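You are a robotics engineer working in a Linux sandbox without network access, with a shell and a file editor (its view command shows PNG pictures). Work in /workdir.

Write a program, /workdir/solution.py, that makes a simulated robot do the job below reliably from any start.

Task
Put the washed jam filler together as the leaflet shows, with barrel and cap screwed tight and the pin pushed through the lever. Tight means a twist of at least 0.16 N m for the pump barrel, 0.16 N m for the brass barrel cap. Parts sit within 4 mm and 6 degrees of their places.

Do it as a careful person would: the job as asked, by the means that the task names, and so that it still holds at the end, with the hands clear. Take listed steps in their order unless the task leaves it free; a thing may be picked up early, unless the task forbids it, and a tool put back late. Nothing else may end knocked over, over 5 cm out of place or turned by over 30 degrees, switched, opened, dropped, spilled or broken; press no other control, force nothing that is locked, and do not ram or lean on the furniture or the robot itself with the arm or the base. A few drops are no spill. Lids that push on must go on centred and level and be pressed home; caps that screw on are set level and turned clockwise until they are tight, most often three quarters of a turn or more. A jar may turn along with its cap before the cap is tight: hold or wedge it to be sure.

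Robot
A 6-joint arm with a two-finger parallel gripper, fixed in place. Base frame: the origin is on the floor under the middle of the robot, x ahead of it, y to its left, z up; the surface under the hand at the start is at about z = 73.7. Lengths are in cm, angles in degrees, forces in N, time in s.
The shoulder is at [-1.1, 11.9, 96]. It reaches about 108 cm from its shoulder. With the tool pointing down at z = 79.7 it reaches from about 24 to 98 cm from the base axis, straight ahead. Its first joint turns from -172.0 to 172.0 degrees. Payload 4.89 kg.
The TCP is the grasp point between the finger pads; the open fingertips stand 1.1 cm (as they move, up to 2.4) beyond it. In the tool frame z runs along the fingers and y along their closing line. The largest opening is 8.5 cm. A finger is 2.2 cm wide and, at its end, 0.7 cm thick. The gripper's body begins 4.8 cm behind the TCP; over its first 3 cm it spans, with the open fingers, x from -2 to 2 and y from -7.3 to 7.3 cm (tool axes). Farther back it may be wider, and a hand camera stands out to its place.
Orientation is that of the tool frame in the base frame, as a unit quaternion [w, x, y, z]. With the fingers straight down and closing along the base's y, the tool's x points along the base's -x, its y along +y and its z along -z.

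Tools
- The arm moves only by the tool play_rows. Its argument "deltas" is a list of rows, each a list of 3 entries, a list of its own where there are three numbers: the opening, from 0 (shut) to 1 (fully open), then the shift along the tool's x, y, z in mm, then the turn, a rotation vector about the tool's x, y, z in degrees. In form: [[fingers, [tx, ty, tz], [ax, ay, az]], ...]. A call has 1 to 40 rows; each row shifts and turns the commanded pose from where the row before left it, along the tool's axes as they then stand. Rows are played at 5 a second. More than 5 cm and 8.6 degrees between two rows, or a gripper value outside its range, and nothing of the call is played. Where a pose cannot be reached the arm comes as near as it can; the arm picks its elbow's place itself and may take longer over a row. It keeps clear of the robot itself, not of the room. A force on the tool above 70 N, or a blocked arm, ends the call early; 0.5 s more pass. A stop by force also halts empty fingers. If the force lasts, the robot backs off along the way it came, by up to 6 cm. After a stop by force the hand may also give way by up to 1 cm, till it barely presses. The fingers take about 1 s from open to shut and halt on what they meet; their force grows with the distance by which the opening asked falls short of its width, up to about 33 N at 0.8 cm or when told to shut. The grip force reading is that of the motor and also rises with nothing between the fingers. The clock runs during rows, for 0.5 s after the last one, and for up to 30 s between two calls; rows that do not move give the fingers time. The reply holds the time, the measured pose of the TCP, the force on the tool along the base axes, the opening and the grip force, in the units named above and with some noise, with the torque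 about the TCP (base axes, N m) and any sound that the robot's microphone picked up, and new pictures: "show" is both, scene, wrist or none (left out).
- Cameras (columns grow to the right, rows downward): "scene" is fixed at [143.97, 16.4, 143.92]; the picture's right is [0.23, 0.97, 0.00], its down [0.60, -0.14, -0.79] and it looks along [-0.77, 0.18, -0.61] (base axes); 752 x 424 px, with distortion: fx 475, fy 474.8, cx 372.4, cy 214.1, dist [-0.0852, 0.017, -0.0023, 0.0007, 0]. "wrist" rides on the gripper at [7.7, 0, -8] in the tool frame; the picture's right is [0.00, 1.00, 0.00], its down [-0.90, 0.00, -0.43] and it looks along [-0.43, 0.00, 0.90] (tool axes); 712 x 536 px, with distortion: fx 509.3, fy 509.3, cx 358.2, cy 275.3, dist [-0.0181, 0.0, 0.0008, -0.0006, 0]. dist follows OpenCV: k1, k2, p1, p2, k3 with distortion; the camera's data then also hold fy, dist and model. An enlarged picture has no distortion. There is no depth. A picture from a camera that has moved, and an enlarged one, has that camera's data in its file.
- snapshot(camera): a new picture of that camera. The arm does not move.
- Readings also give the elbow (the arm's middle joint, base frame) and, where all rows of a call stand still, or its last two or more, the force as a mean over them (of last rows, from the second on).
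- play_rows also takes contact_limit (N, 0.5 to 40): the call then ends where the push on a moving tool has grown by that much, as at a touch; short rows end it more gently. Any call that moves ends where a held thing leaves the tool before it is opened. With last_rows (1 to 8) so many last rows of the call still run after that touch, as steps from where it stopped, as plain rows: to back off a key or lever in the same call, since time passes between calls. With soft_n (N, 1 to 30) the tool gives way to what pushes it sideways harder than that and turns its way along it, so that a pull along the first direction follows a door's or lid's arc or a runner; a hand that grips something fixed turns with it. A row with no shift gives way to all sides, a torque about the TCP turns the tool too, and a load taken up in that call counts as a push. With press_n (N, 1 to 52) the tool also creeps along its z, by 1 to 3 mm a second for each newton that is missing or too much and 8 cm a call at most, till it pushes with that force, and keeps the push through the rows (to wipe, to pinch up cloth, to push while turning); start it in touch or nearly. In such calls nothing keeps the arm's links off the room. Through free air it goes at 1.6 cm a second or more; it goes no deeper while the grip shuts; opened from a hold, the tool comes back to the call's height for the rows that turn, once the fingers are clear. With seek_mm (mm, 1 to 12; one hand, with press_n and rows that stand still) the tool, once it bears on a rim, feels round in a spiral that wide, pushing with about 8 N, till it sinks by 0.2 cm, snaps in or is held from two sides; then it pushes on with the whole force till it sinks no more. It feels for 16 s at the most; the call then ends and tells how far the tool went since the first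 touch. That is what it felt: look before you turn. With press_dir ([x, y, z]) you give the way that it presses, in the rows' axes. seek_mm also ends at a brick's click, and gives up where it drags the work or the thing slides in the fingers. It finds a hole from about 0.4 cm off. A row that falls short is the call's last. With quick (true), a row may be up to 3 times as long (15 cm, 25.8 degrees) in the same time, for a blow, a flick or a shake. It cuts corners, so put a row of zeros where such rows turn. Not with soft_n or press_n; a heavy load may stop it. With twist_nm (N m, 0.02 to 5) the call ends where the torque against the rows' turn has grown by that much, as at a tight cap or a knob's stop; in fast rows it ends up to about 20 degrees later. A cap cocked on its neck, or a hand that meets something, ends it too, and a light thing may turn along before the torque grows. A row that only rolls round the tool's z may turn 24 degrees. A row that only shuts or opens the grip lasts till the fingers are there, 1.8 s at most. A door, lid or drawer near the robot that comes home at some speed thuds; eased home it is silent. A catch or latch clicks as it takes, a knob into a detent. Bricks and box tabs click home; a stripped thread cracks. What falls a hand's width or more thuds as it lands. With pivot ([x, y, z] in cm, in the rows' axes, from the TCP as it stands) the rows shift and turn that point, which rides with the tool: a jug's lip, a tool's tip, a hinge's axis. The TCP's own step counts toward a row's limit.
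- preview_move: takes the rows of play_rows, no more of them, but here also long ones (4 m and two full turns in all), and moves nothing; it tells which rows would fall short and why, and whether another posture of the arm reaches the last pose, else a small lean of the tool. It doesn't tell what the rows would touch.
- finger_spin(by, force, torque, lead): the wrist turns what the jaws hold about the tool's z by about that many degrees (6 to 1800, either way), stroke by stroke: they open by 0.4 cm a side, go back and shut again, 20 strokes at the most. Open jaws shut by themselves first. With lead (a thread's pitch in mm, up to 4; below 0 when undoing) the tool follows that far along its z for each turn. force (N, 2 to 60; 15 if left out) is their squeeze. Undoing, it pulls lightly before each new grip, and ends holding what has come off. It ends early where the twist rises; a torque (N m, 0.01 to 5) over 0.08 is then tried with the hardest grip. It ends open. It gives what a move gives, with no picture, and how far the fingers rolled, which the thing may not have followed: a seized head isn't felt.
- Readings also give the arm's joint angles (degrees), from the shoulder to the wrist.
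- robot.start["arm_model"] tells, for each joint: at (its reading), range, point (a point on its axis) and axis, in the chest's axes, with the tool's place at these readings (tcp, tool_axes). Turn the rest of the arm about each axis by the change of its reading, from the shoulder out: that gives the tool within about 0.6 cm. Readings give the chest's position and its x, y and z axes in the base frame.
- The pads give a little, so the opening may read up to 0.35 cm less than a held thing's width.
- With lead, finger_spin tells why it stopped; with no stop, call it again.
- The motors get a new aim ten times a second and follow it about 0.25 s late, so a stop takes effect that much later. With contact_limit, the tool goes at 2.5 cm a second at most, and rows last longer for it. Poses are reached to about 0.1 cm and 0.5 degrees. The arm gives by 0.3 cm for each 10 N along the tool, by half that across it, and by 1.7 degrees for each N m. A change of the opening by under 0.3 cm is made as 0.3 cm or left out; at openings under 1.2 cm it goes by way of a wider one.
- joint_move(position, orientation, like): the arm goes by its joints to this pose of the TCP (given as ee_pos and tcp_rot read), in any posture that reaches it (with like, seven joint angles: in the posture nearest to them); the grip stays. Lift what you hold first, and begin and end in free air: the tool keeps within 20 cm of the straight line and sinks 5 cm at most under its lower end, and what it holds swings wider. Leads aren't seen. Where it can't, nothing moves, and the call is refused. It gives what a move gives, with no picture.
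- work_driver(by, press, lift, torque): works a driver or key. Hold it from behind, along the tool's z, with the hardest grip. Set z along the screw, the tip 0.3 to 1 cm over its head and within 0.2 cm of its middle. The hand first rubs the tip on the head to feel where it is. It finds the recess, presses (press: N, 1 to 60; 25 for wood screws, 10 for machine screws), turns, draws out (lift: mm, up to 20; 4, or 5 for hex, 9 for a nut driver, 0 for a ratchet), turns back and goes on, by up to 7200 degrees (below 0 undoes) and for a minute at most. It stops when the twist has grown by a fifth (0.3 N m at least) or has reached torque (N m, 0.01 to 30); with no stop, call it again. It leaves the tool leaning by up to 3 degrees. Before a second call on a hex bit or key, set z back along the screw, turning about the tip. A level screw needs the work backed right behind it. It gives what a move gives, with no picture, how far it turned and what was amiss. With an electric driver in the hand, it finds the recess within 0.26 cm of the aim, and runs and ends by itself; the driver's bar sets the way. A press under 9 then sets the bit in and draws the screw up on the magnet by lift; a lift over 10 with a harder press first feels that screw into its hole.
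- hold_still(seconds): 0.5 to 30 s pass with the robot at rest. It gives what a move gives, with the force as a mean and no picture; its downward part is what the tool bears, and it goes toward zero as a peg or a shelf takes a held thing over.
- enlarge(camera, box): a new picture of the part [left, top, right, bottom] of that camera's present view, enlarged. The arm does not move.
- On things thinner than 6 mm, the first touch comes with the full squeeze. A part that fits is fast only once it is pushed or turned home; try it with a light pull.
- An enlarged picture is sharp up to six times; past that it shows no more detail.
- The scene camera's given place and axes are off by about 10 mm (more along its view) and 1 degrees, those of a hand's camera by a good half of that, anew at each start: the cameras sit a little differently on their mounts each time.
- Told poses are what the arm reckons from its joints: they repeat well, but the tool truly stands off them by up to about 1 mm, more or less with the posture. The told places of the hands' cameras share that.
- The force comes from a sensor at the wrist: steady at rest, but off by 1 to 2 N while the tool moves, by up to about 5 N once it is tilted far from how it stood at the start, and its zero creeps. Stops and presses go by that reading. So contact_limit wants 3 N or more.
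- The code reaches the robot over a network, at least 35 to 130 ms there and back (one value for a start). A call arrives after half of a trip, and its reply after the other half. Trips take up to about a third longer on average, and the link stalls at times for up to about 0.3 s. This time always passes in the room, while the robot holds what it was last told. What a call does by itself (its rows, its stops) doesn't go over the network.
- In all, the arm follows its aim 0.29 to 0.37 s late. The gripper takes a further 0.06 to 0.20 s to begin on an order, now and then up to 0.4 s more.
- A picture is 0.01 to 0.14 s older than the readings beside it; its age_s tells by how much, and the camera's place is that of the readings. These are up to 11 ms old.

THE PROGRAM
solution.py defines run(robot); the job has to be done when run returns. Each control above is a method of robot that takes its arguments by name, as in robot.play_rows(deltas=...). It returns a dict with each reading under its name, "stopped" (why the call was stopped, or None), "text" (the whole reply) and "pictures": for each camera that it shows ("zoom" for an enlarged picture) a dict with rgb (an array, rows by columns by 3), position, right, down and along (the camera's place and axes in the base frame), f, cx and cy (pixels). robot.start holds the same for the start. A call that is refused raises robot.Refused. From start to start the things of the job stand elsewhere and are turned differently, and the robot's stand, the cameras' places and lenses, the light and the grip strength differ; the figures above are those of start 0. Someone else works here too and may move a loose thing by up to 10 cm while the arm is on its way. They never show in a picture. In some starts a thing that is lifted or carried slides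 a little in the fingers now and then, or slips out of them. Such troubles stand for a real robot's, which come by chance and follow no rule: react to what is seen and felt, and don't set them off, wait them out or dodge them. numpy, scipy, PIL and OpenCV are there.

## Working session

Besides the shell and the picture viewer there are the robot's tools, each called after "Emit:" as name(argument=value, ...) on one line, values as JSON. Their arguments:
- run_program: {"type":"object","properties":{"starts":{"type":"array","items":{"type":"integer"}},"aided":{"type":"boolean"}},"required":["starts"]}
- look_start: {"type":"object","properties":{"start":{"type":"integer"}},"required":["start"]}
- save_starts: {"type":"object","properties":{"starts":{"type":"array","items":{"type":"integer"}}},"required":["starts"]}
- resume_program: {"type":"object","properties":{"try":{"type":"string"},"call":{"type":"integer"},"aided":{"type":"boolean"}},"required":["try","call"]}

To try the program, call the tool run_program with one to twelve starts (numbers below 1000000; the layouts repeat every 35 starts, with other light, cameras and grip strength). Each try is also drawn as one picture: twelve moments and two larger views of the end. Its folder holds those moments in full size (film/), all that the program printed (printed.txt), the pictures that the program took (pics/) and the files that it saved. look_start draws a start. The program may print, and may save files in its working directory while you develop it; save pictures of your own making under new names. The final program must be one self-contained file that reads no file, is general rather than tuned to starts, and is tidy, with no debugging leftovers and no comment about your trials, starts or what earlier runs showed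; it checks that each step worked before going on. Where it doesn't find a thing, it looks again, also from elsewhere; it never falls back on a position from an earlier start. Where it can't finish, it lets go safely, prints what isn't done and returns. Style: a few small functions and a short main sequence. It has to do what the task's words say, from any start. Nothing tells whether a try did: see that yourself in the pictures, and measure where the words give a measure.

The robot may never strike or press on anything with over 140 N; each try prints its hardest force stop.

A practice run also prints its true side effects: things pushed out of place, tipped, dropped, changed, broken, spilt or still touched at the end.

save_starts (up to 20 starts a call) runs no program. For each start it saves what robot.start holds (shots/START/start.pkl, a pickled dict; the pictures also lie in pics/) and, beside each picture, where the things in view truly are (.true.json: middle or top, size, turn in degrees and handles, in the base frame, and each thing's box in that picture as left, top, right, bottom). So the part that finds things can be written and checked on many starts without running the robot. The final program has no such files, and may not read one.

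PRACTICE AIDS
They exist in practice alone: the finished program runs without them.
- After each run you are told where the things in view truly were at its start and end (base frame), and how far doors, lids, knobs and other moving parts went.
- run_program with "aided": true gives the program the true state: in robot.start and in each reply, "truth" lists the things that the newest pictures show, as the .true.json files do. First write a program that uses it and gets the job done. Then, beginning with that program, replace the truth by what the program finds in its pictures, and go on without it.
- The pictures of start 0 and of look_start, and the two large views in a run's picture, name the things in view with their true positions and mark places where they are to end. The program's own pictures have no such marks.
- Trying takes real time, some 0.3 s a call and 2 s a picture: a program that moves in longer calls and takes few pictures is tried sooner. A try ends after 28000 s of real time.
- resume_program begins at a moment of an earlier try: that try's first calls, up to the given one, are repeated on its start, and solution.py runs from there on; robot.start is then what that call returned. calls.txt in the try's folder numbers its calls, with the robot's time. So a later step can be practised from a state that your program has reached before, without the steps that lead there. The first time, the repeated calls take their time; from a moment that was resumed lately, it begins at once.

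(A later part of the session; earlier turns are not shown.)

```bash
cd /workdir && cat src/e_parts.py src/f_bench.py
```

```text
# ---------------------------------------------------------------- how things lie, are held and go in

UPRIGHT, LYING, FLAT, UPSIDE_DOWN = np.eye(4), turn(Y, 90), turn(X, 90), turn(Y, 180)
ROUND, TWO_FOLD = range(0, 360, 10), (0, 180)
ON_RACK = (-0.2, 1.6)
ASKEW = (0.5, 0.5, 0.8, 10, 10, 5)  # the doubt about a fallen thing's pose
Grip = collections.namedtuple("Grip", "T width cost")


def pinches(points, width, bites, pitches, roll=0, cost=0.0):
    """Grips in a part's frame. Pitch 0 comes from its top end; the fingertips pass the point by the bite."""
    return [Grip(turn(Z, roll) @ shift(point) @ turn(Y, 180 + pitch) @ shift(0, 0, bite - fingertip(width)),
                 width, cost + 2 * (bites[0] - bite)) for point in points for bite in bites for pitch in pitches]


def side_pinches(heights, width, depths, roll=0, cost=0.0):
    """Grips across a thin part that lies low. The pads' leading corners pass its axis by the depth."""
    grips = []
    for (rank, height), depth, lean, flip in itertools.product(enumerate(heights), depths, both_ways(0, 14, 28, 42, 54), TWO_FOLD):
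        slope, side = np.tan(np.radians(abs(lean) + 0.01)), np.sign(lean + 0.01)
        touch = min(depth * (slope + 1 / slope), 2.2 * np.hypot(1, slope))
        corner = shift(depth, 0, height + side * (touch / 2 - depth * slope))
        grips.append(Grip(turn(Z, roll) @ corner @ turn(Y, 90 + lean) @ shift(1.1 * side, 0, -fingertip(width)) @ turn(Z, flip),
                          width, cost + 0.4 * rank + 3 * (depths[0] - depth)))
    return grips


def both_ways(*pitches):
    return sorted({sign * pitch for pitch in pitches for sign in (-1, 1)}, key=abs)


class Thing:
    """Something on the table: the attitudes it is usually found in, and how high over the table."""

    def __init__(self, name, shape, usual=(UPRIGHT,), lifts=(0,), symmetry=(0,), unusual=()):
        self.name, self.shape, self.lifts, self.symmetry = name, shape, lifts, symmetry
        self.usual = [resting(shape, T) for T in usual]
        self.rests = self.usual + [resting(shape, T) for T in unusual]
        lean = 6 if lifts is ON_RACK else 0.15
        self.doubt = (0.5, 0.5, 0.03 + max(lifts) / 2, lean, lean, 5)

    def is_round(self, rest):
        """Whether it looks the same from all sides in this attitude."""
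        return self.symmetry is ROUND and abs(rest[2, 2]) > 0.98

    def lookalikes(self, T):
        """This pose, and those that it is easily taken for from afar."""
        if abs(T[2, 2]) > 0.3:
            return [T]
        rolls = (0, 90) if self.symmetry is TWO_FOLD else (0,)
        middle = apply(T, self.shape.middle)
        return [turn(Z, flip, middle) @ T @ turn(Z, roll) for flip in TWO_FOLD for roll in rolls]

    def equivalents(self, T):
        """All poses that are the same as this one, given the thing's symmetry."""
        if self.symmetry is ROUND and abs(T[2, 2]) < 0.98:
            T = frame(T[:3, 3], T[:3, 2], np.cross(Z, T[:3, 2]))
        return [T @ turn(Z, roll) for roll in self.symmetry]

    def nearest(self, T, other):
        """Of all poses that are the same as T, the one that is turned most like the other."""
        if self.symmetry is ROUND:
            return frame(T[:3, 3], T[:3, 2], other[:3, 1])
        return min(self.equivalents(T), key=lambda same: apart(same, other)[1])

    def miss(self, A, B, view=None):
        """How far apart two poses are as far as the job cares. A single view can't judge depth."""
        a, b = (apply(T, self.shape.points(1.0)) for T in (A, self.nearest(B, A)))
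        misses = b - a if view is None else np.cross(b - a, unit(a - view.told[:3, 3]))[view.shows(a)]
        return np.mean(np.linalg.norm(misses, axis=1)) if len(misses) else np.inf

    def levelled(self, T):
        """This pose, put right if it is all but one in which the thing rests on a level top."""
        for rest in () if self.lifts is ON_RACK else self.rests:
            axis = unit(T[:3, 2] * [1, 1, 0]) * np.hypot(*rest[:2, 2]) + rest[2, 2] * Z
            if angle(T[:3, 2], axis) < 4 and self.symmetry is ROUND and abs(rest[0, 2] * rest[2, 2]) < 0.01:
                return swing(T[:3, 2], axis, apply(T, self.shape.middle)) @ T
        return T


class Part(Thing):
    """A part of the filler: its seat on the base, the way out of that seat, and its grips.

    The spare grips serve only to set it down in a handier pose. It is pressed home with the push, and its
    thread takes it down the last stretch of that length.
    """

    def __init__(self, name, shape, seat, out, grips, spare_grips=(), symmetry=ROUND, push=0, thread=0, **more):
        super().__init__(name, shape, symmetry=symmetry, **more)
        self.push, self.thread = push, thread
        self.seat, self.out, self.grips, self.seating = seat, np.array(out, float), [*grips, *spare_grips], len(grips)


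FROM_TOP = both_ways(0, 12, 24, 36)

base = Thing("base", BASE, lifts=(-1.5, 1.5))
rack = Thing("drying rack", RACK)
stand = Thing("hopper stand", STAND, symmetry=ROUND)
table = Thing("table", TABLE)
leaflet = Part("leaflet", LEAFLET, None, Z,
               [grip._replace(T=BOARD @ shift(x, 30.1, -0.2) @ turn(X, -90) @ grip.T) for x in both_ways(0, 9, 19)
                for roll in TWO_FOLD for grip in pinches([-1.2 * Z], 0.35, [0.8], both_ways(0, 20, 40, 60), roll)],
               symmetry=(0,))

pan = Part("drip pan", PAN, TRAY, 0.4 * Z,
           pinches([1.2 * Z], 5.56, [0.6, 0.35], FROM_TOP, roll=90),
           pinches([1.2 * Z], 7.18, [0.6], FROM_TOP, cost=1.5) + pinches([0.6 * Z], 7.18, [0.6], [180], cost=1.5)
           + pinches([(x, 0, 0.9) for x in (-1.5, 1.5)], 5.56, [0], both_ways(45, 90, 135, 150, 180), roll=90, cost=1),
           symmetry=TWO_FOLD, unusual=[UPSIDE_DOWN, FLAT])
nozzle = Part("nozzle", NOZZLE, PORT @ shift(0, 0, -2.2), -2.2 * Y,
              side_pinches([3.6], 2.28, [0.8, 0.5]) + side_pinches([5.7, 7.2], 0.86, [0.8, 0.5, 0.25], cost=0.6),
              side_pinches([0.7], 1.18, [0.5], cost=2) + side_pinches([8.6], 0.86, [0.25], cost=2),
              push=7, usual=[LYING], lifts=ON_RACK)
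valve = Part("valve", VALVE, shift(0, 0, 5.9), 1.2 * Z,
             pinches([2.5 * Z], 1.2, [0.6, 0.3], FROM_TOP) + side_pinches([2.75, 3.1], 1.2, [0.4, 0.2], cost=1),
             side_pinches([1.35], 2.42, [0.5], cost=2), unusual=[turn(Y, 110), turn(Y, 70)])
spring = Part("spring", SPRING, shift(0, 0, 7.08), 2 * Z,
              pinches([2.2 * Z], 3.7, [0.9], FROM_TOP) + pinches([2 * Z], 3.7, [0.7], both_ways(40, 50), cost=0.5),
              pinches([1.8 * Z], 3.7, [0.7], both_ways(70, 90, 110, 135, 180)), unusual=[LYING])
barrel = Part("barrel", BARREL, shift(0, 0, 5.9), 4.8 * Z, pinches([5 * Z], 4.9, [0.9], [0]),
              pinches([4 * Z], 4.9, [1.3], both_ways(25, 35, 45, 55, 70, 90, 110, 135)),
              thread=0.66, usual=[LYING], unusual=[UPRIGHT, UPSIDE_DOWN])
piston = Part("piston", PISTON, shift(0, 0, 10.75), 2.3 * Z,
              pinches([4.4 * Z], 1.2, [1], FROM_TOP) + side_pinches([4.2], 1.2, [0.6, 0.3], cost=1),
              pinches([0.8 * Z], 3.9, [0.6], both_ways(90, 135, 160), cost=1),
              unusual=[LYING, turn(Y, 108)])
cap = Part("cap", CAP, shift(0, 0, 11.8), 4.6 * Z, pinches([0.9 * Z], 5.56, [0.6], [0]),
           pinches([0.9 * Z], 5.56, [0.3, 0], both_ways(0, 12, 24, 36, 45, 90), cost=0.6)
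           + pinches([0.8 * Z], 5.56, [0.3, 0], both_ways(135, 145, 180), cost=0.6),
           thread=0.75, unusual=[UPSIDE_DOWN, LYING])
lever = Part("lever", LEVER, shift(FORK[:3, 3]) @ LYING, 2.2 * Z,
             side_pinches([6.2, 7.8, 4.6, 9.2, 2.8], 0.96, [0.55, 0.3]),
             side_pinches([6.2, 9.2, 3.2], 1.18, [0.45, 0.2], roll=90),
             symmetry=TWO_FOLD, usual=[LYING, FLAT], lifts=ON_RACK)
pin = Part("pin", PIN, FORK @ shift(0, 0, -1.87), -3.05 * Y, side_pinches([4.45], 1.6, [0.55, 0.3, 0.15]),
           [grip._replace(T=shift(0, 0, 2.69) @ FLAT @ grip.T)
            for roll in TWO_FOLD for grip in pinches([0.6 * X, -0.6 * X], 5.38, [0.3, 0.1], [0], roll, cost=1)]
           + side_pinches([1.5], 0.56, [0.25], cost=3),
           push=8, usual=[LYING], lifts=ON_RACK)
hopper = Part("hopper", HOPPER, SOCKET @ shift(0, 0, 5.98), 1.4 * Z,
              pinches([(0, 5, 10.8), (0, -5, 10.8)], 0.42, [1.2], both_ways(0, 15, 30)),
              pinches([2.3 * Z], 4.8, [0.6], both_ways(100, 120, 140, 160), cost=2),
              push=5, usual=[UPRIGHT, turn(Y, 63)], lifts=(0, 0.5), unusual=[LYING, UPSIDE_DOWN])
lid = Part("lid", LID, SOCKET @ shift(0, 0, 17.36), 0.7 * Z, pinches([2.2 * Z], 2.1, [0.9, 0.6], FROM_TOP), push=15)

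ORDER = [pan, nozzle, valve, spring, barrel, piston, cap, lever, pin, hopper, lid]
THINGS = [rack, hopper, stand, lid, cap, pan, valve, lever, pin, piston, barrel, nozzle, spring]


# ---------------------------------------------------------------- what stands where

class Bench:
    """Keeps track of the things on the table, and takes the arm about between them."""

    def __init__(self, arm):
        self.arm, self.bodies, self.unseen, self.fallen, self.held = arm, {}, [], set(), None
        self.camera = Body(None, np.eye(4), (0.6, 0.6, 0.6, 0.4, 0.4, 0.4))
        self.mount = inv(arm.T) @ View(arm.robot.start["pictures"]["wrist"], self.camera, arm.T, arm.gap).told

    def others(self, *things):
        return [body for thing, body in self.bodies.items() if thing not in (table, *things)]

    def obstacles(self, *things):
        return [self.bodies[table], Body(PEDESTAL, np.eye(4)), *self.others(*things), *self.unseen]

    def distance(self, points, thing):
        """How far each point is from the nearest other thing on the table."""
        return np.min([body.shape.distance(apply(inv(body.T), points)) for body in self.others(thing)], axis=0)

    def seat(self, part):
        """Where a part comes to rest on the base before it is screwed down."""
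        return self.bodies[base].T @ shift(part.thread * Z) @ part.seat

    def join(self, part):
        """Counts a mounted part to the base from now on."""
        home = self.bodies[base]
        home.shape = Shape(*home.shape.solids, *[Solid(s.profile, s.colour, s.half, part.seat @ s.at, drawn=False)
                                                 for s in part.shape.solids])
        self.bodies.pop(part, None)

    # Moving

    def gaps(self, joints, opening, bodies, load=None):
        """How far the arm, the hand and its load stay from each solid that is near."""
        T, links = arm_at(joints)
        hand = hand_balls(round(opening, 1))
        if load is not None:
            hand = np.vstack([hand, balls_on(apply(load.T, load.shape.points(0.7)), 0)])
        balls, gaps = np.vstack([np.c_[apply(T, hand[:, :3]), hand[:, 3]], links]), [3.0]
        for body in bodies:
            near = balls[np.linalg.norm(balls[:, :3] - body.middle, axis=1) - balls[:, 3] < body.shape.radius + 3]
            points = apply(inv(body.T), near[:, :3])
            for solid in body.shape.solids if len(near) else ():
                close = np.linalg.norm(points - solid.middle, axis=1) - near[:, 3] < solid.radius + 3
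                if close.any():
                    gaps.append(np.min(solid.distance(points[close]) - near[close, 3]))
        return np.array(gaps)

    def room(self, joints):
        return self.gaps(joints, self.arm.gap, self.obstacles(), self.held).min()

    def route(self, goal):
        """Joint angles to pass on the lowest clear way to the goal."""
        start, random = self.arm.joints, np.random.default_rng(0)
        ends = [(q, self.room(q) - 0.15) for q in (start, goal)]

        @functools.cache
        def clear(a, b, margin):
            way = joint_way(a, b, np.clip(1.5 * margin, 0.7, 2))
            return all(self.room(q) >= min(margin, *(room + 0.15 * np.abs(q - end).max() for end, room in ends))
                       for q in way[2::4] + way[::4] + way[1::2])

        up, down = ladder(start), ladder(goal)
        rungs = sorted(itertools.product(range(len(up)), repeat=2), key=sum)
        ways = [up[:a + 1] + down[b::-1] for a, b in rungs]
        ways += [up[:a + 1] + [within_ranges((up[a] + down[b]) / 2 + 8 * RISE + random.normal(0, 12, 6))] + down[b::-1]
                 for a, b in rungs * 2]
        for margin, way in itertools.product((2.5, 1.2, min(0.3, *(room for _, room in ends))), ways):
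            if all(clear(tuple(a), tuple(b), margin) for a, b in zip(way, way[1:])):
                return way
        raise Failed("there is no clear way for the arm")

    def drive(self, way):
        poses = [arm_at(q)[0] for a, b in zip(way, way[1:]) for q in joint_way(a, b, 3.0 if self.held else 4.0)]
        goal = arm_at(way[-1])[0]
        stopped = self.arm.follow(poses + [goal])
        if stopped or apart(self.arm.T, goal)[0] > 1:
            raise Failed(f"the arm did not arrive ({stopped})")

    def travel(self, goal):
        joints = joints_for(goal)
        if joints is None:
            raise Failed("a pose is out of reach")
        self.drive(self.route(joints))

    def rise(self, height):
        """Goes straight up, as far as the arm can, until the hand is so high over the table."""
        rungs = ladder(self.arm.joints)
        low = sum(arm_at(q)[0][2, 3] < TABLE_HEIGHT + height for q in rungs)
        self.drive(rungs[:low + 1])

    # Looking

    def look(self):
        picture = self.arm.picture("wrist")
        return View(picture, self.camera, self.arm.T, self.arm.gap)

    def viewpoint(self, point, distance, tilt, earlier=(), screens=()):
        """A clear pose near the present one that shows the point from a new side."""
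        sides, options = [view.told[:3, 3] - point for view in earlier], []
        for azimuth, lean, farther in itertools.product(range(0, 360, 20), range(8, 60, 8), (1, 1.2, 1.45, 1.8)):
            side = heading(azimuth) * np.sin(np.radians(lean)) + Z * np.cos(np.radians(lean))
            T = frame(point + side * distance * farther, -side, -heading(azimuth)) @ inv(self.mount)
            joints = joints_for(T)
            if joints is not None:
                cost = abs(lean - tilt) / 16 + 3 * farther + np.abs(joints - self.arm.joints).max() / 90
                options.append((cost + abs(joints[5]) / 200 + sum(max(0, 45 - angle(side, s)) / 8 for s in sides), joints, T))
        best = (np.inf, None)
        for cost, joints, T in sorted(options, key=lambda option: option[0]):
            eye = (T @ self.mount)[:3, 3]
            if cost < best[0] and any(body.shape.hides(apply(inv(body.T), [point]), apply(inv(body.T), eye))[0] for body in screens):
                cost += 4
            if cost < best[0] and min(self.room(joints), *self.gaps(joints, OPEN, self.obstacles())) > 2:
                best = (cost, T)
        return best[1]

    def look_from(self, T):
        self.travel(T)
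        self.arm.grip(OPEN)
        return self.look()

    def views_of(self, point, count, distance, screens=()):
        views = []
        for _ in range(count):
            T = self.viewpoint(point, distance, 32, views, screens)
            if T is None:
                raise Failed("there is no clear place to look from")
            views.append(self.look_from(T))
        return views

    def sweep(self, tilt):
        """Pictures of the whole table."""
        spots = [(x * side, 14 * side, 0) for side in (1, -1) for x in (-42, -21, 0, 21, 42)]
        spots = apply(self.bodies[table].T, spots)
        views = []
        for spot in np.roll(spots, -np.argmin(np.linalg.norm(spots - self.arm.T[:3, 3], axis=1)), 0):
            T = self.viewpoint(spot, 44, tilt)
            if T is not None:
                views.append(self.look_from(T))
        return views

    def ground(self, step, on_base=False):
        """Places all over the table and, if asked for, on top of the base."""
        x, y = np.meshgrid(*[np.arange(1 - half, half - 1, step) for half in TABLE_HALF])
        places = apply(self.bodies[table].T, np.c_[x.ravel(), y.ravel(), np.zeros(x.size)])
        for solid in BASE.solids[:2] if on_base else ():
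            covered = solid.distance(apply(inv(self.bodies[base].T), places + 0.5 * Z)) < 0
            places[covered, 2] = self.bodies[base].T[2, 3] + solid.profile[-1, 1]
        return places

    def masks(self, thing, views):
        """Where the pictures show the table top with no other known thing in front."""
        screens = self.others(thing, rack, stand, base if thing in self.fallen else None)
        return [view.uncovered(screens) * view.covered([self.bodies[table]]) for view in views]

    def guesses(self, thing, views):
        """Rough poses in which the views seem to show the thing."""
        masks, fallen = self.masks(thing, views), thing in self.fallen
        if thing is leaflet:
            height = self.bodies[table].T[2, 3]
            bare, seen = plan_of(views, masks, height)
            T = best_rectangle(0.4 * seen - bare, (42, 20), height, border=2)
            return [T @ turn(Z, flip) @ shift(x, 0, 0) for flip in TWO_FOLD for x in (-3, 0, 3)]
        return [T for rest in (thing.rests if fallen else thing.usual)
                for T in search(thing.shape, rest, views, masks, lambda step: self.ground(step, fallen),
                                ON_RACK if fallen else thing.lifts, thing.is_round(rest))]

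    def refine(self, thing, T, views):
        """The thing fitted to the views from this pose on, with its likeness."""
        others = self.others(thing)
        body = Body(self.bodies[thing].shape if thing in self.bodies else thing.shape, T,
                    ASKEW if thing in self.fallen else thing.doubt)
        fit([body], views, (0.4 + thing.shape.radius / 20, 0.4, 0.15), others)
        body.likeness = likeness(body, views, others)
        return body

    def find(self, thing, views, hints=()):
        """Searches the views for the thing. Returns a body for each likely place, the likeliest first."""
        found = [self.refine(thing, T, views) for T in [*hints, *self.guesses(thing, views)]]
        best, hop = max(found, key=lambda body: body.likeness), 0.6 + thing.shape.radius / 40
        found += [self.refine(thing, shift(hop * heading(way)) @ best.T, views) for way in range(0, 360, 72)]
        found.sort(key=lambda body: -body.likeness)
        return [body for k, body in enumerate(found)
                if all(np.linalg.norm(body.middle - better.middle) > 4 for better in found[:k])]

    def note(self, thing, views):
        """Keeps the likeliest place of the thing in these views. Returns its likeness."""
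        body = self.find(thing, views)[0]
        if body.likeness > FAINT:
            self.bodies[thing] = body
        return body.likeness

    def calibrate_on_fingers(self, views):
        """A first estimate of how the camera sits, from the fingers, which all pictures have in common."""
        blend = copy.copy(views[0])
        blend.__dict__.pop("slopes", None)
        blend.rgb = np.mean([view.rgb for view in views], axis=0).astype(np.uint8)
        tries = []
        for x, y in itertools.product((-0.6, 0, 0.6), (-0.7, 0, 0.7)):
            self.camera.T = shift(x, y, 0)
            tries.append((fit(blend.hand, [blend], (0.8, 0.4, 0.15, 0.06), free=[self.camera]), self.camera.T))
        self.camera.T = max(tries, key=lambda entry: entry[0])[1]
        return blend

    def calibrate_on_base(self, views, blend):
        """Fits the camera's seat and the base's pose to each other."""
        body, hand = self.bodies[base], blend.hand[0]
        hand.expect(np.eye(4), (0.06, 0.06, 0.06, 0.15, 0.15, 0.15))
        body.expect(upright(body.T), (1, 1, 1, 0.03, 0.03, 3))
        for reach in (0.5, 0.25, 0.12, 0.08):
            sightings = sight([body], views, reach, self.others()) + sight([hand], [blend], reach, ())
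            for share in (0.5, 0.35, 0.25, 0.18, 0.18):
                adjust(sightings, [body, self.camera, hand], reach * share)
        self.bodies[table].T[2, 3] = body.T[2, 3]

    def survey(self):
        """Finds the table, the base and the leaflet, calibrates the camera, and finds the other things."""
        scene = View(self.arm.robot.start["pictures"]["scene"], Body(None, np.eye(4)), self.arm.T, self.arm.gap)
        self.rise(35)
        top = find_table([scene], TABLE_HEIGHT)
        for tilt in (8, 24, 40):
            self.bodies, self.unseen = {table: Body(TABLE, top)}, [Body(blanket(27.5), top)]
            views = self.sweep(tilt)
            blend = self.calibrate_on_fingers(views)
            top = self.bodies[table].T = find_table(views, TABLE_HEIGHT)
            if self.note(base, views) > RECOGNISED:
                top[2, 3] = self.bodies[base].T[2, 3]
                if self.note(leaflet, views) > RECOGNISED:
                    break
        else:
            raise Failed("the base or the leaflet was not found")
        self.unseen = [Body(blanket(13), top)]
        self.calibrate_on_base(self.views_of(apply(self.bodies[base].T, [-2, 0, 7.5]), 5, 30), blend)
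        unsure = [thing for thing in THINGS if self.note(thing, views) < RECOGNISED]
        self.unseen = []
        for part in ORDER:
            if part in unsure:
                self.inspect(part)

    def sees(self, part, tolerance=0.5):
        """Whether a picture from here shows the part where it is thought to be."""
        T, view = self.bodies[part].T, self.look()
        seen = self.refine(part, T, [view])
        return seen.likeness > 0.8 * RECOGNISED and part.miss(T, seen.T, view) < tolerance

    def leads(self, part):
        """Where to look for a part: where it was last seen, then round there, then all over the table."""
        if part in self.bodies:
            last = self.bodies[part]
            if last.likeness > FAINT:
                yield last
            self.fallen.add(part)
            yield from self.find(part, self.views_of(last.middle, 3, 40))[:2]
        for tilt in (16, 32):
            self.fallen.add(part)
            yield from self.find(part, self.sweep(tilt))[:3]

    def look_closely(self, part, body):
        """The part as close views show it at or near this body's place."""
        for count in (2, 3):
            place, screens = body.middle, self.others(part, rack, stand)
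            self.bodies[part] = body
            body = self.find(part, self.views_of(place, count, 19 + part.shape.radius, screens), part.lookalikes(body.T))[0]
            if body.likeness < FAINT or body.likeness > SURE and np.linalg.norm(body.middle - place) < 3:
                break
        return body

    def inspect(self, part):
        """Makes sure of a loose part's pose, and hunts for it if it is gone."""
        found = []
        for lead in self.leads(part):
            found.append(self.look_closely(part, lead))
            if found[-1].likeness > SURE or len(found) > 2 and max(body.likeness for body in found) > RECOGNISED:
                break
        body = self.bodies[part] = max(found, key=lambda body: body.likeness)
        if body.likeness < RECOGNISED:
            del self.bodies[part]
            raise Failed(f"the {part.name} was not found")
        body.T = part.levelled(body.T)

    def follow_base(self):
        """Looks whether the base still stands where it did, and takes its new place if not."""
        home = self.bodies[base]
        seen = self.find(base, self.views_of(home.middle, 3, 38), [home.T])[0]
        if seen.likeness > RECOGNISED:
            home.T = shift((home.T - seen.T)[2, 3] * Z) @ upright(seen.T)
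```

```bash
cd /workdir && cat src/g_plan.py src/h_task.py
```

```text
# ---------------------------------------------------------------- choosing grips

Hold = collections.namedtuple("Hold", "cost tool opening grip")
Move = collections.namedtuple("Move", "cost taking leaving stopover")
BACK_OFF = 5.0  # how far before a grip the hand comes to rest
STAND_OFF = 1.2  # how far before its seat's mouth a part comes to rest


class Station:
    """A pose of a part, and the ways in which the hand can take or leave it there."""

    def __init__(self, bench, part, T, lift=3 * Z, count=None, rolls=(0,)):
        self.bench, self.part, self.T, self.lift = bench, part, T, lift
        self.options, self.holds = collections.defaultdict(list), {}
        for same, roll, (k, grip) in itertools.product(part.equivalents(T), rolls, enumerate(part.grips[:count])):
            tool = same @ turn(Z, roll) @ grip.T
            joints = joints_for(tool) if tool[2, 2] < -0.4 else None
            if joints is not None:
                strain = (joints[5] / 170) ** 2 + ramp(joints[2], 35, 14) + ramp(abs(joints[4] - 90), 40, 70)
                self.options[k].append((grip.cost / 2 + (angle(tool[:3, 2], -Z) + abs(roll)) / 25 + strain, tool))
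        self.least = {k: min(ease for ease, _ in options) for k, options in self.options.items()}

    def tightness(self, tool, width, opening):
        """How near the hand comes to other things as it grips, lifts, and comes or goes empty."""
        others = self.bench.obstacles(self.part)
        stages = [(tool, width, others), (tool, opening, others + [Body(self.part.shape, self.T)]),
                  (shift(self.lift) @ tool, width, others), (tool @ shift(0, 0, -BACK_OFF), opening, others),
                  (shift(self.lift / 2) @ tool, width, others), (tool @ shift(0, 0, -2), opening, others)]
        cost = 0
        for place, gap, bodies in stages:
            joints = joints_for(place)
            gaps = [0] if joints is None else self.bench.gaps(joints, gap, bodies)
            if min(gaps) < 0.08:
                return np.inf
            cost = max(cost, 2 * np.sum(ramp(gaps, 1.2, 0) ** 4))
        return cost

    def hold(self, k):
        """The best hold with the part's grip number k."""
        if k not in self.holds:
            grip = self.part.grips[k]
            best = Hold(np.inf, None, None, grip)
            for ease, tool in sorted(self.options[k], key=lambda option: option[0]):
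                for slack, risk in ((2.0, 0), (1.2, 0.3), (0.7, 0.8)):
                    if ease + risk < best.cost - 0.3:
                        opening = min(max(grip.width + slack, 1.5), OPEN)
                        cost = ease + risk + self.tightness(tool, grip.width, opening)
                        best = Hold(cost, tool, opening, grip) if cost < best.cost else best
            self.holds[k] = best
        return self.holds[k]

    def usable(self):
        return any(self.hold(k).cost < np.inf for k in sorted(self.least, key=self.least.get))

    def move_to(self, goal, limit=50):
        """The cost and the two holds of the best move to another station, if it costs under the limit."""
        best = (np.inf, None, None)
        for least, k in sorted((self.least[k] + goal.least[k], k) for k in self.least if k in goal.least):
            if least < limit - 0.5 and self.least[k] + goal.hold(k).cost < limit:
                cost = self.hold(k).cost + goal.hold(k).cost
                if cost < limit:
                    limit, best = cost, (cost, self.hold(k), goal.hold(k))
        return best


def free_spots(bench, part):
    """Places on the table with room round them, the handiest first."""
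    places = bench.ground(3)
    inside = np.min(TABLE_HALF - np.abs(apply(inv(bench.bodies[table].T), places)[:, :2]), axis=1)
    room = np.minimum(inside, bench.distance(places, part))
    stretch = np.abs(np.linalg.norm((places - SHOULDER)[:, :2], axis=1) - 68)
    cost = (np.maximum(0, 12 - room) + np.maximum(0, stretch - 10) / 3 + 99 * (room < part.shape.radius + 0.5)
            + np.linalg.norm(places - bench.bodies[part].middle, axis=1) / 12)
    for _ in range(4):
        best = np.argmin(cost)
        if cost[best] < 99:
            yield places[best]
        cost[np.linalg.norm(places - places[best], axis=1) < 10] = 99


def lies_flat(part, T):
    """Whether this is the lever with its eye's hole upright. The fingers can't take it by its cheeks then."""
    return part is lever and abs(T[2, 1]) > 0.7


def rolling_stroke(bench, T):
    """Where the shut fingertips press on the flat lever's handle, and which way they roll it onto its edge."""
    handle, along = apply(T, 13.2 * Z), unit(T[:3, 2] * [1, 1, 0])
    for side, flip in itertools.product((1, -1), repeat=2):
        way = side * np.cross(Z, along)
        tool = frame(handle - 0.7 * way + (0.97 + fingertip(0)) * Z, -Z, flip * along)
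        postures = [joints_for(shift(move) @ tool) for move in (3 * Z, 0 * Z, 3 * way, 3 * way + 3 * Z)]
        swept = np.vstack([apply(T, LEVER.points(1.0)) + step * way for step in (0, 1.5, 3)])
        if all(q is not None and min(bench.gaps(q, 0, bench.obstacles(lever))) > 1 for q in postures) \
                and bench.distance(swept, lever).min() > 1:
            return tool, way
    return None


def plan_move(bench, part):
    """Holds to take the part and to leave it, and the pose to set it down in if it needs a new grip first."""
    out = bench.bodies[base].T[:3, :3] @ (part.out + STAND_OFF * unit(part.out))
    start = Station(bench, part, bench.bodies[part].T, rolls=both_ways(0, 8, 16) if part is lever else [0])
    seat = Station(bench, part, bench.seat(part), out, part.seating)
    if not (start.usable() and seat.usable()):
        return None
    best = Move(*start.move_to(seat), None)
    for spot in free_spots(bench, part):
        if best.cost < 8 or best.stopover is not None:
            break
        stops = [Station(bench, part, shift(spot) @ turn(Z, yaw) @ rest) for rest in part.rests
                 for yaw in ([0] if part.is_round(rest) else range(0, 360, 45))]
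        onward = {stop: 4 + (stop.move_to(seat)[0] if not lies_flat(part, stop.T) else 9 if rolling_stroke(bench, stop.T) else np.inf)
                  for stop in stops}
        for _ in range(3):
            for stop in sorted(stops, key=onward.get):
                cost, taking, leaving = start.move_to(stop, min(best.cost, 50) - onward[stop])
                if taking:
                    best = Move(cost + onward[stop], taking, leaving, stop.T)
            if best.taking:
                break
            onward = {stop: min(onward[stop], *(4 + stop.move_to(via, 50 - onward[via])[0] + onward[via] for via in stops))
                      for stop in stops}
    return best if best.taking else None


def leaflet_holds(bench, T):
    """Holds to take the leaflet and to leave it at this pose."""
    return Station(bench, leaflet, bench.bodies[leaflet].T, 0 * Z).move_to(Station(bench, leaflet, T, 0 * Z))[1:]


def leaflet_aside(bench, part):
    """A near pose of the leaflet in which it leaves the arm more room to move the part, or None."""
    body = bench.bodies.pop(leaflet)
    move = plan_move(bench, part)
    bench.bodies[leaflet] = body

    def cost(T):
        holds = [move.taking] + [move.leaving] * (move.stopover is None)
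        room = min(min(bench.gaps(joints_for(hold.tool), hold.opening, [Body(LEAFLET, T)])) for hold in holds)
        return apart(T, body.T)[0] - 8 * room

    poses = [body.T @ shift(x, y, 0) for x in range(-24, 25, 2) for y in (0, -3, -6, -9)] if move else []
    for T in itertools.takewhile(lambda T: apart(T, body.T)[0] > 1, sorted(poses, key=cost)):
        path = np.vstack([apply(P, LEAFLET.points(2.0)) for P in between(body.T, T, 3, 5)])
        on_table = np.all(np.abs((inv(bench.bodies[table].T) @ T)[:2, 3]) < TABLE_HALF - 5)
        if on_table and bench.distance(path, leaflet).min() > 1 and all(leaflet_holds(bench, T)):
            return T
    return None


# ---------------------------------------------------------------- handling parts

TWIST = 0.28  # N m, well over the 0.16 that counts as tight
SEATED = 0.3  # cm that a part may seem to be off its seat
LEAD = 0.24  # cm of thread to a turn


class Load(Body):
    """A part in the fingers, with the hold by which it was taken."""

    def __init__(self, part, hold, tool):
        super().__init__(part.shape, inv(tool) @ hold.tool @ inv(hold.grip.T), on_tool=True)
        self.part, self.hold = part, hold

    def check(self, view):
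        """Finds how the part sits in the fingers: it may have slid or turned between the pads."""
        lean = 0.6 if self.part.lifts is ON_RACK else 0.15
        self.expect(self.T, (0.05, 0.1, 0.05, lean, lean, lean))
        tries = [(fit([self], [view], (0.3, 0.12, 0.06)) + 0.06, self.T)]
        down = -view.tool[2, :3] * [1, 0, 1]
        for slide, swivel in itertools.product((0, 0.6, 1.2), (0, -12, 12)):
            slid = Body(self.shape, shift(slide * down) @ turn(Y, swivel, 1.5 * Z) @ self.T, (0.4, 0.05, 0.4, 0.3, 8, 0.3), True)
            tries.append((fit([slid], [view], (0.5, 0.25, 0.12, 0.06)), slid.T))
        score, self.T = max(tries, key=lambda entry: entry[0])
        if score < 0.5:
            raise Failed(f"the {self.part.name} does not sit well in the fingers")
        return tries

    def tool_for(self, T, planned):
        """The tool's pose, near the planned one, that has the part at T."""
        return self.part.nearest(T, planned @ self.T) @ inv(self.T)


def let_go(bench, opening):
    bench.held = None
    bench.arm.grip(opening)
    bench.arm.line(bench.arm.T @ shift(0, 0, -BACK_OFF), 1.0)


def take_hold(bench, part, hold):
    """Shuts the fingers on the part, provided that it is still where it was seen."""
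    arm = bench.arm
    arm.grip(hold.opening)
    bench.travel(hold.tool @ shift(0, 0, -BACK_OFF))
    if not bench.sees(part):
        raise Failed(f"the {part.name} is no longer where it was")
    if not arm.feel(hold.tool) and bench.sees(part):
        arm.grip(0)
        if abs(arm.gap - hold.grip.width) < 0.3:
            return
    let_go(bench, hold.opening)
    raise Failed(f"the fingers missed the {part.name}")


def pick(bench, part, hold):
    take_hold(bench, part, hold)
    del bench.bodies[part]
    bench.fallen.discard(part)
    bench.held = Load(part, hold, bench.arm.T)
    if bench.arm.feel(shift(3 * Z) @ bench.arm.T, limit=15):
        raise Failed(f"the {part.name} did not come up")
    bench.held.check(bench.look())


def set_down(bench, T, hold):
    load = bench.held
    bench.travel(shift(3 * Z) @ load.tool_for(T, hold.tool))
    load.check(bench.look())
    lower(bench, load.tool_for(T, hold.tool), hold.opening)


def lower(bench, tool, opening):
    """Lowers the load until it touches, and leaves it there."""
    arm, load = bench.arm, bench.held
    if not arm.feel(shift(0.5 * Z) @ tool, limit=4):
        arm.feel(shift(-0.1 * Z) @ tool, 0.15, 4)
    bench.bodies[load.part] = Body(load.shape, arm.T @ load.T)
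    let_go(bench, opening)


def line_up(bench, hold):
    """Brings the load before its seat and takes aim. Returns the tool's pose with the part seated."""
    load, home = bench.held, bench.bodies[base]
    seat = bench.seat(load.part)
    out = home.T[:3, :3] @ (load.part.out + STAND_OFF * unit(load.part.out))
    bench.travel(shift(out) @ load.tool_for(seat, hold.tool))
    view = bench.look()
    load.check(view)
    seen = Body(home.shape, home.T, (0.08, 0.08, 0.03, 0.01, 0.01, 0.1))
    if fit([seen], [view], (0.3, 0.12, 0.06), [load]) < 0.35:
        raise BaseMoved("the base is no longer where it was")
    return load.tool_for(seen.T @ inv(home.T) @ seat, hold.tool)


def insert(bench, hold):
    """Slides the load into its seat by touch, feeling for the mouth if it lands on the rim."""
    arm, part = bench.arm, bench.held.part
    out = bench.bodies[base].T[:3, :3] @ part.out
    way = -unit(out)
    for _ in range(3):
        seated = line_up(bench, hold)

        def is_short():
            return (seated - arm.T)[:3, 3] @ way > 0.25

        arm.feel(shift(out - 0.4 * way) @ seated)
        for search_options in ({}, {"seek_mm": 3}, {}):
            arm.feel(shift(0.2 * way) @ seated, 0.2)
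            if not is_short() or arm.gap < 0.15:
                break
            arm.press(way, 8, **search_options)
            seated = shift((seated - arm.T)[:3, 3] @ way * way) @ arm.T
        if arm.gap < 0.15:
            raise Failed(f"the {part.name} slipped out of the fingers")
        if not is_short():
            if part.push:
                arm.press(way, part.push)
            bench.bodies[part] = Body(part.shape, bench.seat(part))
            return let_go(bench, hold.opening)
        arm.line(shift(out - STAND_OFF * way) @ seated, 0.5)
    raise Failed(f"the {part.name} does not go in")


def roll_lever(bench, tool, way):
    """Rolls the flat lever a quarter turn under the fingertips."""
    arm, body = bench.arm, bench.bodies[lever]
    arm.grip(0)
    bench.travel(shift(3 * Z) @ tool)
    if not bench.sees(lever):
        raise Failed("the lever is no longer where it was")
    arm.feel(shift(-0.3 * Z) @ tool, 0.3, 4)
    arm.press(-Z, 6)
    arm.follow(between(arm.aim, shift(3 * way) @ arm.aim, 0.2, 1))
    arm.line(shift(3 * Z) @ arm.T, 0.5)
    body.T = shift(1.5 * way) @ turn(np.cross(Z, way), 90, body.middle) @ body.T


def slide_leaflet(bench, T):
    """Takes the leaflet by its top edge and slides it over the table to this pose."""
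    bench.inspect(leaflet)
    body = bench.bodies[leaflet]
    T = shift((body.T - T)[2, 3] * Z) @ T
    taking, leaving = leaflet_holds(bench, T)
    if not taking:
        raise Failed("there is no way to grip the leaflet")
    take_hold(bench, leaflet, taking)
    bench.arm.feel(leaving.tool, limit=10)
    body.T = bench.arm.T @ inv(taking.grip.T)
    let_go(bench, leaving.opening)
    return leaflet.miss(body.T, T) < 2 and bench.sees(leaflet, 1.5)


def turning_range(bench, part, opening):
    """The longest clockwise run of tool poses round a seated part in which the hand is clear."""
    runs = [[]]
    for yaw in range(0, -720, -5):
        tool = bench.seat(part) @ turn(Z, yaw) @ part.grips[0].T
        joints = joints_for(tool)
        if joints is not None and abs(joints[5]) < 160 and min(bench.gaps(joints, opening, bench.obstacles(part))) > 0.5:
            runs[-1].append(tool)
        else:
            runs.append([])
    return max((run[:25] for run in runs if run), key=lambda run: len(run) - apart(run[0], bench.arm.T)[1] / 60)


def bears_twist(arm, idle):
    """Turns on a degree at a time. Returns whether the part then holds against the full twist."""
    for _ in range(35):
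        arm.follow([arm.aim @ turn(Z, 1)] * 3)
        if arm.torque[2] - idle > TWIST:
            return True
    return False


def screw_tight(bench, part):
    """Turns the seated part clockwise, stroke by stroke, until it is tight."""
    arm, grip = bench.arm, part.grips[0]
    opening = grip.width + 0.9
    stroke = turning_range(bench, part, opening)
    take_hold(bench, part, Hold(0, stroke[0], opening, grip))
    for count in range(20):
        sunk = shift(-min(part.thread, count * LEAD * 5 * (len(stroke) - 1) / 360) * Z)
        if count:
            arm.grip(opening)
            arm.follow([sunk @ tool for tool in stroke[::-1]] + [sunk @ stroke[0]])
            arm.grip(0)
        idle = arm.torque[2]
        stopped = arm.follow([sunk @ tool for tool in stroke[1:]], press_n=5, twist_nm=0.15)
        arm.preload = -GIVE * 5 * Z
        if stopped and bears_twist(arm, idle):
            let_go(bench, opening)
            return True
    let_go(bench, opening)
    raise Failed(f"the {part.name} does not get tight")


def advance(bench, part):
    """Looks where the part is and makes the next move with it. Returns whether it is seated."""
    bench.inspect(part)
    T = bench.bodies[part].T
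    if part.miss(T, bench.seat(part)) < SEATED:
        return True
    if lies_flat(part, T) and (stroke := rolling_stroke(bench, T)):
        roll_lever(bench, *stroke)
    elif move := plan_move(bench, part):
        pick(bench, part, move.taking)
        if move.stopover is None:
            insert(bench, move.leaving)
            return bench.sees(part, SEATED)
        set_down(bench, move.stopover, move.leaving)
    elif (aside := leaflet_aside(bench, part)) is not None:
        slide_leaflet(bench, aside)
    else:
        raise Failed(f"there is no way to grip the {part.name}")
    return False


def free_hand(bench):
    """Puts a load back where it came from. One that has slipped out is to be sought under the hand."""
    arm, load = bench.arm, bench.held
    if load is None:
        return
    arm.rest()
    if arm.gap > 0.15:
        bench.travel(shift(3 * Z) @ load.hold.tool)
        return lower(bench, load.hold.tool, load.hold.opening)
    place = apply(arm.T @ load.T, load.shape.middle)[:2]
    lost = bench.bodies[load.part] = Body(load.shape, shift(place, bench.bodies[table].T[2, 3]) @ load.part.usual[0])
    lost.likeness, bench.held = 0, None
    arm.grip(1.5)


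def persist(bench, step, *arguments):
    """Repeats a step until it tells that it is done, and starts afresh where a move goes wrong."""
    trouble = "it takes too many moves"
    for _ in range(10):
        try:
            free_hand(bench)
            if isinstance(trouble, BaseMoved):
                trouble = str(trouble)
                bench.follow_base()
            if step(bench, *arguments):
                return
        except Failed as failure:
            trouble = failure
            print(f"Trying again: {failure}.")
    raise Failed(trouble)


def tidy_up(bench, leaflet_home):
    """Empties the hand, puts the leaflet back if it had to make way, and takes the hand clear."""
    try:
        free_hand(bench)
        if leaflet_home is not None and leaflet.miss(bench.bodies[leaflet].T, leaflet_home) > 2:
            persist(bench, slide_leaflet, leaflet_home)
        bench.rise(35)
    except Failed as failure:
        print(f"Not tidied up: {failure}.")


def run(robot):
    bench, to_do, leaflet_home = Bench(Arm(robot)), list(ORDER), None
    try:
        bench.survey()
        leaflet_home = bench.bodies[leaflet].T
        for part in ORDER:
            persist(bench, advance, part)
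            if part.thread:
                persist(bench, screw_tight, part)
            bench.join(part)
            to_do.remove(part)
    except Failed as failure:
        print(f"Stopped: {failure}. Not fitted: {', '.join(part.name for part in to_do)}.")
    tidy_up(bench, leaflet_home)
```

```bash
cd /workdir && cat exp/debug.py exp/faults.py exp/rep.py lg.sh; cat exp/crop.py; ls runs | tail -12; ls runs/019_start6 | head
```

```text
# ======== development only
import pickle, traceback, time
np.set_printoptions(precision=2, suppress=True, linewidth=200)
_out = open('log.txt', 'w'); _print = print
def print(*a, **k):
    _print(*a, **k, file=_out, flush=True)
    if str(a[0]).startswith(('Stopped', 'Not tidied')): _print(*a)
NAME = {v: k for k, v in list(globals().items()) if isinstance(v, Thing)}
class Spy:
    def __init__(s, r): s.r = r; s.start = r.start; s.Refused = r.Refused; s.n = 0; s.truth = {}
    def __getattr__(s, name):
        def f(**kw):
            r = getattr(s.r, name)(**kw); s.n += 1; s.last = r
            for t in r.get('truth', []): s.truth[t['name']] = t
            o = {k: (np.round(v, 2).tolist()) for k, v in kw.items() if k not in ('deltas', 'camera', 'box')}
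            extra = [l for l in r['text'].split('\n') if l.split(':')[0] not in ('time_s','ee_pos','tcp_rot','force','torque','finger_gap','grip_force','joint angles','elbow','chest position','chest axes','mean force','truth','stops so far','hardest press of base, trunk or arm so far',"joints allow a turn about the tool's z of")]
            if name != 'enlarge' and 'ee_pos' in r:
                print(f"  #{s.n} t{r['time_s']:.0f} {name[:4]}{len(kw.get('deltas', []))} {o or ''} p{r['ee_pos']} F{r.get('mean force', r['force'])} M{r['torque']} g{r['finger_gap']}/{r['grip_force']}", ' '.join(extra)[:260])
            return r
        return f
LOG = []; MARK = {}
def wrap(owner, name, after=None, before=None):
    g = owner if isinstance(owner, dict) else None
    f = g[name] if g else getattr(owner, name)
    def w(*a, **k):
        b = before(*a, **k) if before else None
        t = time.process_time(); r = f(*a, **k); w.t = time.process_time() - t
        if after: after(r, b, w.t, *a, **k)
        return r
    g.__setitem__(name, w) if g else setattr(owner, name, w)
def ps(T): return f"{T[:3,3]} z{T[:3,2]} x{T[:3,0]}"
def state(b): return dict(camera=b.camera.T, bodies={NAME[k]: v.T for k, v in b.bodies.items()}, held=b.held and b.held.T)
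def _look(v, _, t, b):
    n = b.arm.robot.n; LOG.append(dict(n=n, tool=v.tool, gap=b.arm.gap, part=CUR[0], truth=dict(b.arm.robot.truth), fallen=[NAME[k] for k in b.fallen], **state(b))); v.n = n; print(f'  #{n} look')
CUR = [None]
G = globals()
wrap(Bench, 'look', _look)
TN=dict(pan='black drip pan',nozzle='filling nozzle',valve='red valve',spring='pump spring',barrel='pump barrel',piston='white piston',cap='brass barrel cap',lever='pump lever',pin='pivot pin',hopper='jam hopper',lid='orange hopper lid',base='jam filler base',leaflet='jam filler leaflet',rack='green drying rack',stand='green hopper stand')
def _tr(b, thing, body):
    t = b.arm.robot.truth.get(TN[NAME[thing]])
    return f"err {np.linalg.norm(body.middle - t['centre']):.1f}" if t else ''
wrap(Bench, 'find', lambda r, _, t, b, thing, views, *a: print(f' fit {NAME[thing]} {r[0].likeness:.2f} {r[0].middle} z{r[0].T[:3,2]}', [v.n for v in views], _tr(b, thing, r[0]), [round(x.likeness, 2) for x in r[1:3]], f'{t:.0f}s'))
LAST = [None]
wrap(Bench, 'refine', lambda r, *a: LAST.__setitem__(0, r))
wrap(Bench, 'sees', lambda r, _, t, b, thing, *a: print(f' fit {NAME[thing]} {LAST[0].likeness:.2f} {LAST[0].middle} z{LAST[0].T[:3,2]} [{b.arm.robot.n}]', r, _tr(b, thing, b.bodies[thing])))
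wrap(Bench, 'calibrate_on_base', lambda r, _, t, b, views, blend: print(' camera', b.camera.T[:3, 3], np.degrees(rotvec(b.camera.T)), 'hand', blend.hand[0].T[:3, 3], 'base', ps(b.bodies[base].T), [round(support(sight([b.bodies[base]], [v], .1, ())), 2) for v in views]))
wrap(G, 'plan_move', lambda r, _, t, b, part: print(f' plan {t:.1f}s', *([f'cost {h.cost:.1f} open {h.opening:.1f} tilt {angle(h.tool[:3,2],-Z):.0f} q{joints_for(h.tool).round()}' for h in r[1:3]] + [r.taking.grip.T[:3, 3], 'stopover' if r.stopover is not None else ''] if r else ['NONE'])))
def _fit(r, old, t, bodies, views, *a, **k):
    b = bodies[0]
    if len(views) == 1 and 'free' not in k and len(b.shape.solids) > 9:
        print('   base', f'{r:.2f} moved', (b.T - old)[:3, 3])
wrap(G, 'fit', _fit, lambda bodies, *a, **k: bodies[0].T)
def _check(r, old, t, l, view):
    d = lambda e: f"{e[0]:.2f} {apply(e[1], l.shape.middle) - apply(old, l.shape.middle)} {np.degrees(rotvec(e[1] @ inv(old))).round(1)}"
    best = max(r[1:], key=lambda e: e[0]); print('   held', d(r[0]), 'SLID' if best[0] > r[0][0] else 'loose', d(best), f'{t:.1f}s')
wrap(Load, 'check', _check, lambda l, v: l.T)
def _mount(b, step, part):
    if step is not advance: return
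    CUR[0] = NAME[part]; print('==', NAME[part], 'after call', b.arm.robot.n); MARK[NAME[part]] = dict(n=b.arm.robot.n, **state(b)); pickle.dump(MARK, open('mark.pkl', 'wb'))
wrap(G, 'persist', None, _mount)
_run = run
def run(robot):
    try: _run(Spy(robot))
    except Exception: print(traceback.format_exc()); _print(traceback.format_exc()[-200:])
    finally: pickle.dump(LOG, open('log.pkl', 'wb'))


# ======== fault injection (development only)
_drive = Bench.drive; DROPPED = set(); RNG = []
def drive(b, way):
    if not RNG: RNG.append(np.random.default_rng(int(b.arm.robot.start['pictures']['wrist']['rgb'].sum())))
    if b.held and b.held.part not in DROPPED:
        DROPPED.add(b.held.part)
        if RNG[0].random() < 0.6:
            poses = [arm_at(q)[0] for a, c in zip(way, way[1:]) for q in joint_way(a, c, 3.0)]
            k = int(len(poses) * RNG[0].uniform(0.3, 1.0)); poses = (poses + [poses[-1]] * 4)[:k + 4]
            steps = [inv(a) @ c for a, c in zip([b.arm.aim] + poses, poses)]
            rows = [[0 if i < k else min(1, (b.arm.gap + 1.2) / OPEN), (10 * s[:3, 3]).tolist(), np.degrees(rotvec(s)).tolist()] for i, s in enumerate(steps)]
            for chunk in (rows[:-80], rows[-80:-40], rows[-40:]):
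                if chunk: b.arm.read(b.arm.robot.play_rows(deltas=chunk))
            b.arm.follow([b.arm.T] * 3)
            print('DROP', NAME[b.held.part], apply(inv(b.bodies[base].T), poses[k][:3, 3]).round())
            raise Failed('it was dropped')
    _drive(b, way)
Bench.drive = drive
exec(open('/workdir/exp/dev.py').read())
def rundir(r): return glob.glob(f'/workdir/runs/{r}')[0]
def replay(r):
    """call number -> (view, log entry)"""
    L=pickle.load(open(rundir(r)+'/log.pkl','rb')); cam=Body(None,L[-1]['camera'],[.6]*3+[.4]*3); cam.prior=np.eye(4)
    class Lazy(dict):
        def __missing__(s,n):
            e=E[n]; s[n]=View(load(F[sorted(E).index(n)]),cam,e['tool'],e['gap']); s[n].n=n; return s[n]
    F=sorted(glob.glob(rundir(r)+'/pics/*_zoom.png'),key=lambda f:int(f.split('/')[-1].split('_')[0]))
    E={e['n']:e for e in L}
    return Lazy(),E
def bodies_of(e): return {globals()[k]:Body(globals()[k].shape,T,globals()[k].doubt) for k,T in e['bodies'].items()}
def held_of(e): return [] if e['held'] is None else [Body(globals()[e['part']].shape,e['held'],on_tool=True)]
def bench_of(r,e,V):
    class R: start=pickle.load(open(f'/workdir/shots/0/start.pkl','rb'))
    B=Bench(Arm(R)); B.bodies=bodies_of(e); B.camera=V[e['n']].camera; B.arm.T=e['tool']; B.arm.gap=e['gap']; B.arm.joints=joints_for(e['tool']); return B
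if __name__=='__main__' and len(sys.argv)>2:
    V,E=replay(sys.argv[1]); ims=[]; ns=[int(a) for a in sys.argv[3:]]; keys=sorted(E)
    for n in ns:
        e=E[abs(n)]; nxt=E[keys[min(keys.index(abs(n))+1,len(keys)-1)]]
        bs=[b for t,b in bodies_of(nxt if e['held'] is None and nxt['held'] is None else e).items() if t is not table]+held_of(e)
        ims.append(draw(V[n],bs,1,bs) if n>0 else V[-n].rgb)
    grid(ims,min(3,len(ims)),'/workdir/v/a.png',float(sys.argv[2]),[str(n) for n in ns])
# lg.sh run from [to]
sed -n "/$2/,/${3:-ZZZZ}/p" /workdir/runs/$1/log.txt | grep -v "look$" | sed -e "s/'contact_limit'/cl/; s/{'seconds': 0.5} //; s/, /,/g; s/'press_dir': [^]]*]//" | cut -c1-${W:-330}
__name__='x'
exec(open('/workdir/exp/rep.py').read())
def crop(v,b,size=380,others=(),raw=False,rad=None,mid=None):
    c=apply(v.to_lens(b),b.shape.middle if mid is None else mid); r=v.f*(rad or b.shape.radius*1.1)/c[2]; u=v.pixels(c); k=size/2/r
    M=np.array([[k,0,size/2-k*u[0]],[0,k,size/2-k*u[1]]]); im=cv2.warpAffine(v.rgb,M,(size,size),flags=cv2.INTER_CUBIC)
    for s in [] if raw else sight([b],[v],.1,others):
        Q,m,bb=s.match(.03)
        for p,w in zip(v.pixels(Q)@M[:,:2].T+M[:,2],bb): cv2.circle(im,tuple(np.round(p*16).astype(int)),9,(0,255,255) if w>.35 else (255,0,255),-1,cv2.LINE_AA,4)
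    return im
018_start16
018_start3
018_start5
018_start8
019_start10
019_start11
019_start13
019_start15
019_start17
019_start6
019_start7
019_start9
calls.txt
film
film.png
log.pkl
log.txt
mark.pkl
pics
printed.txt
solution.py
```

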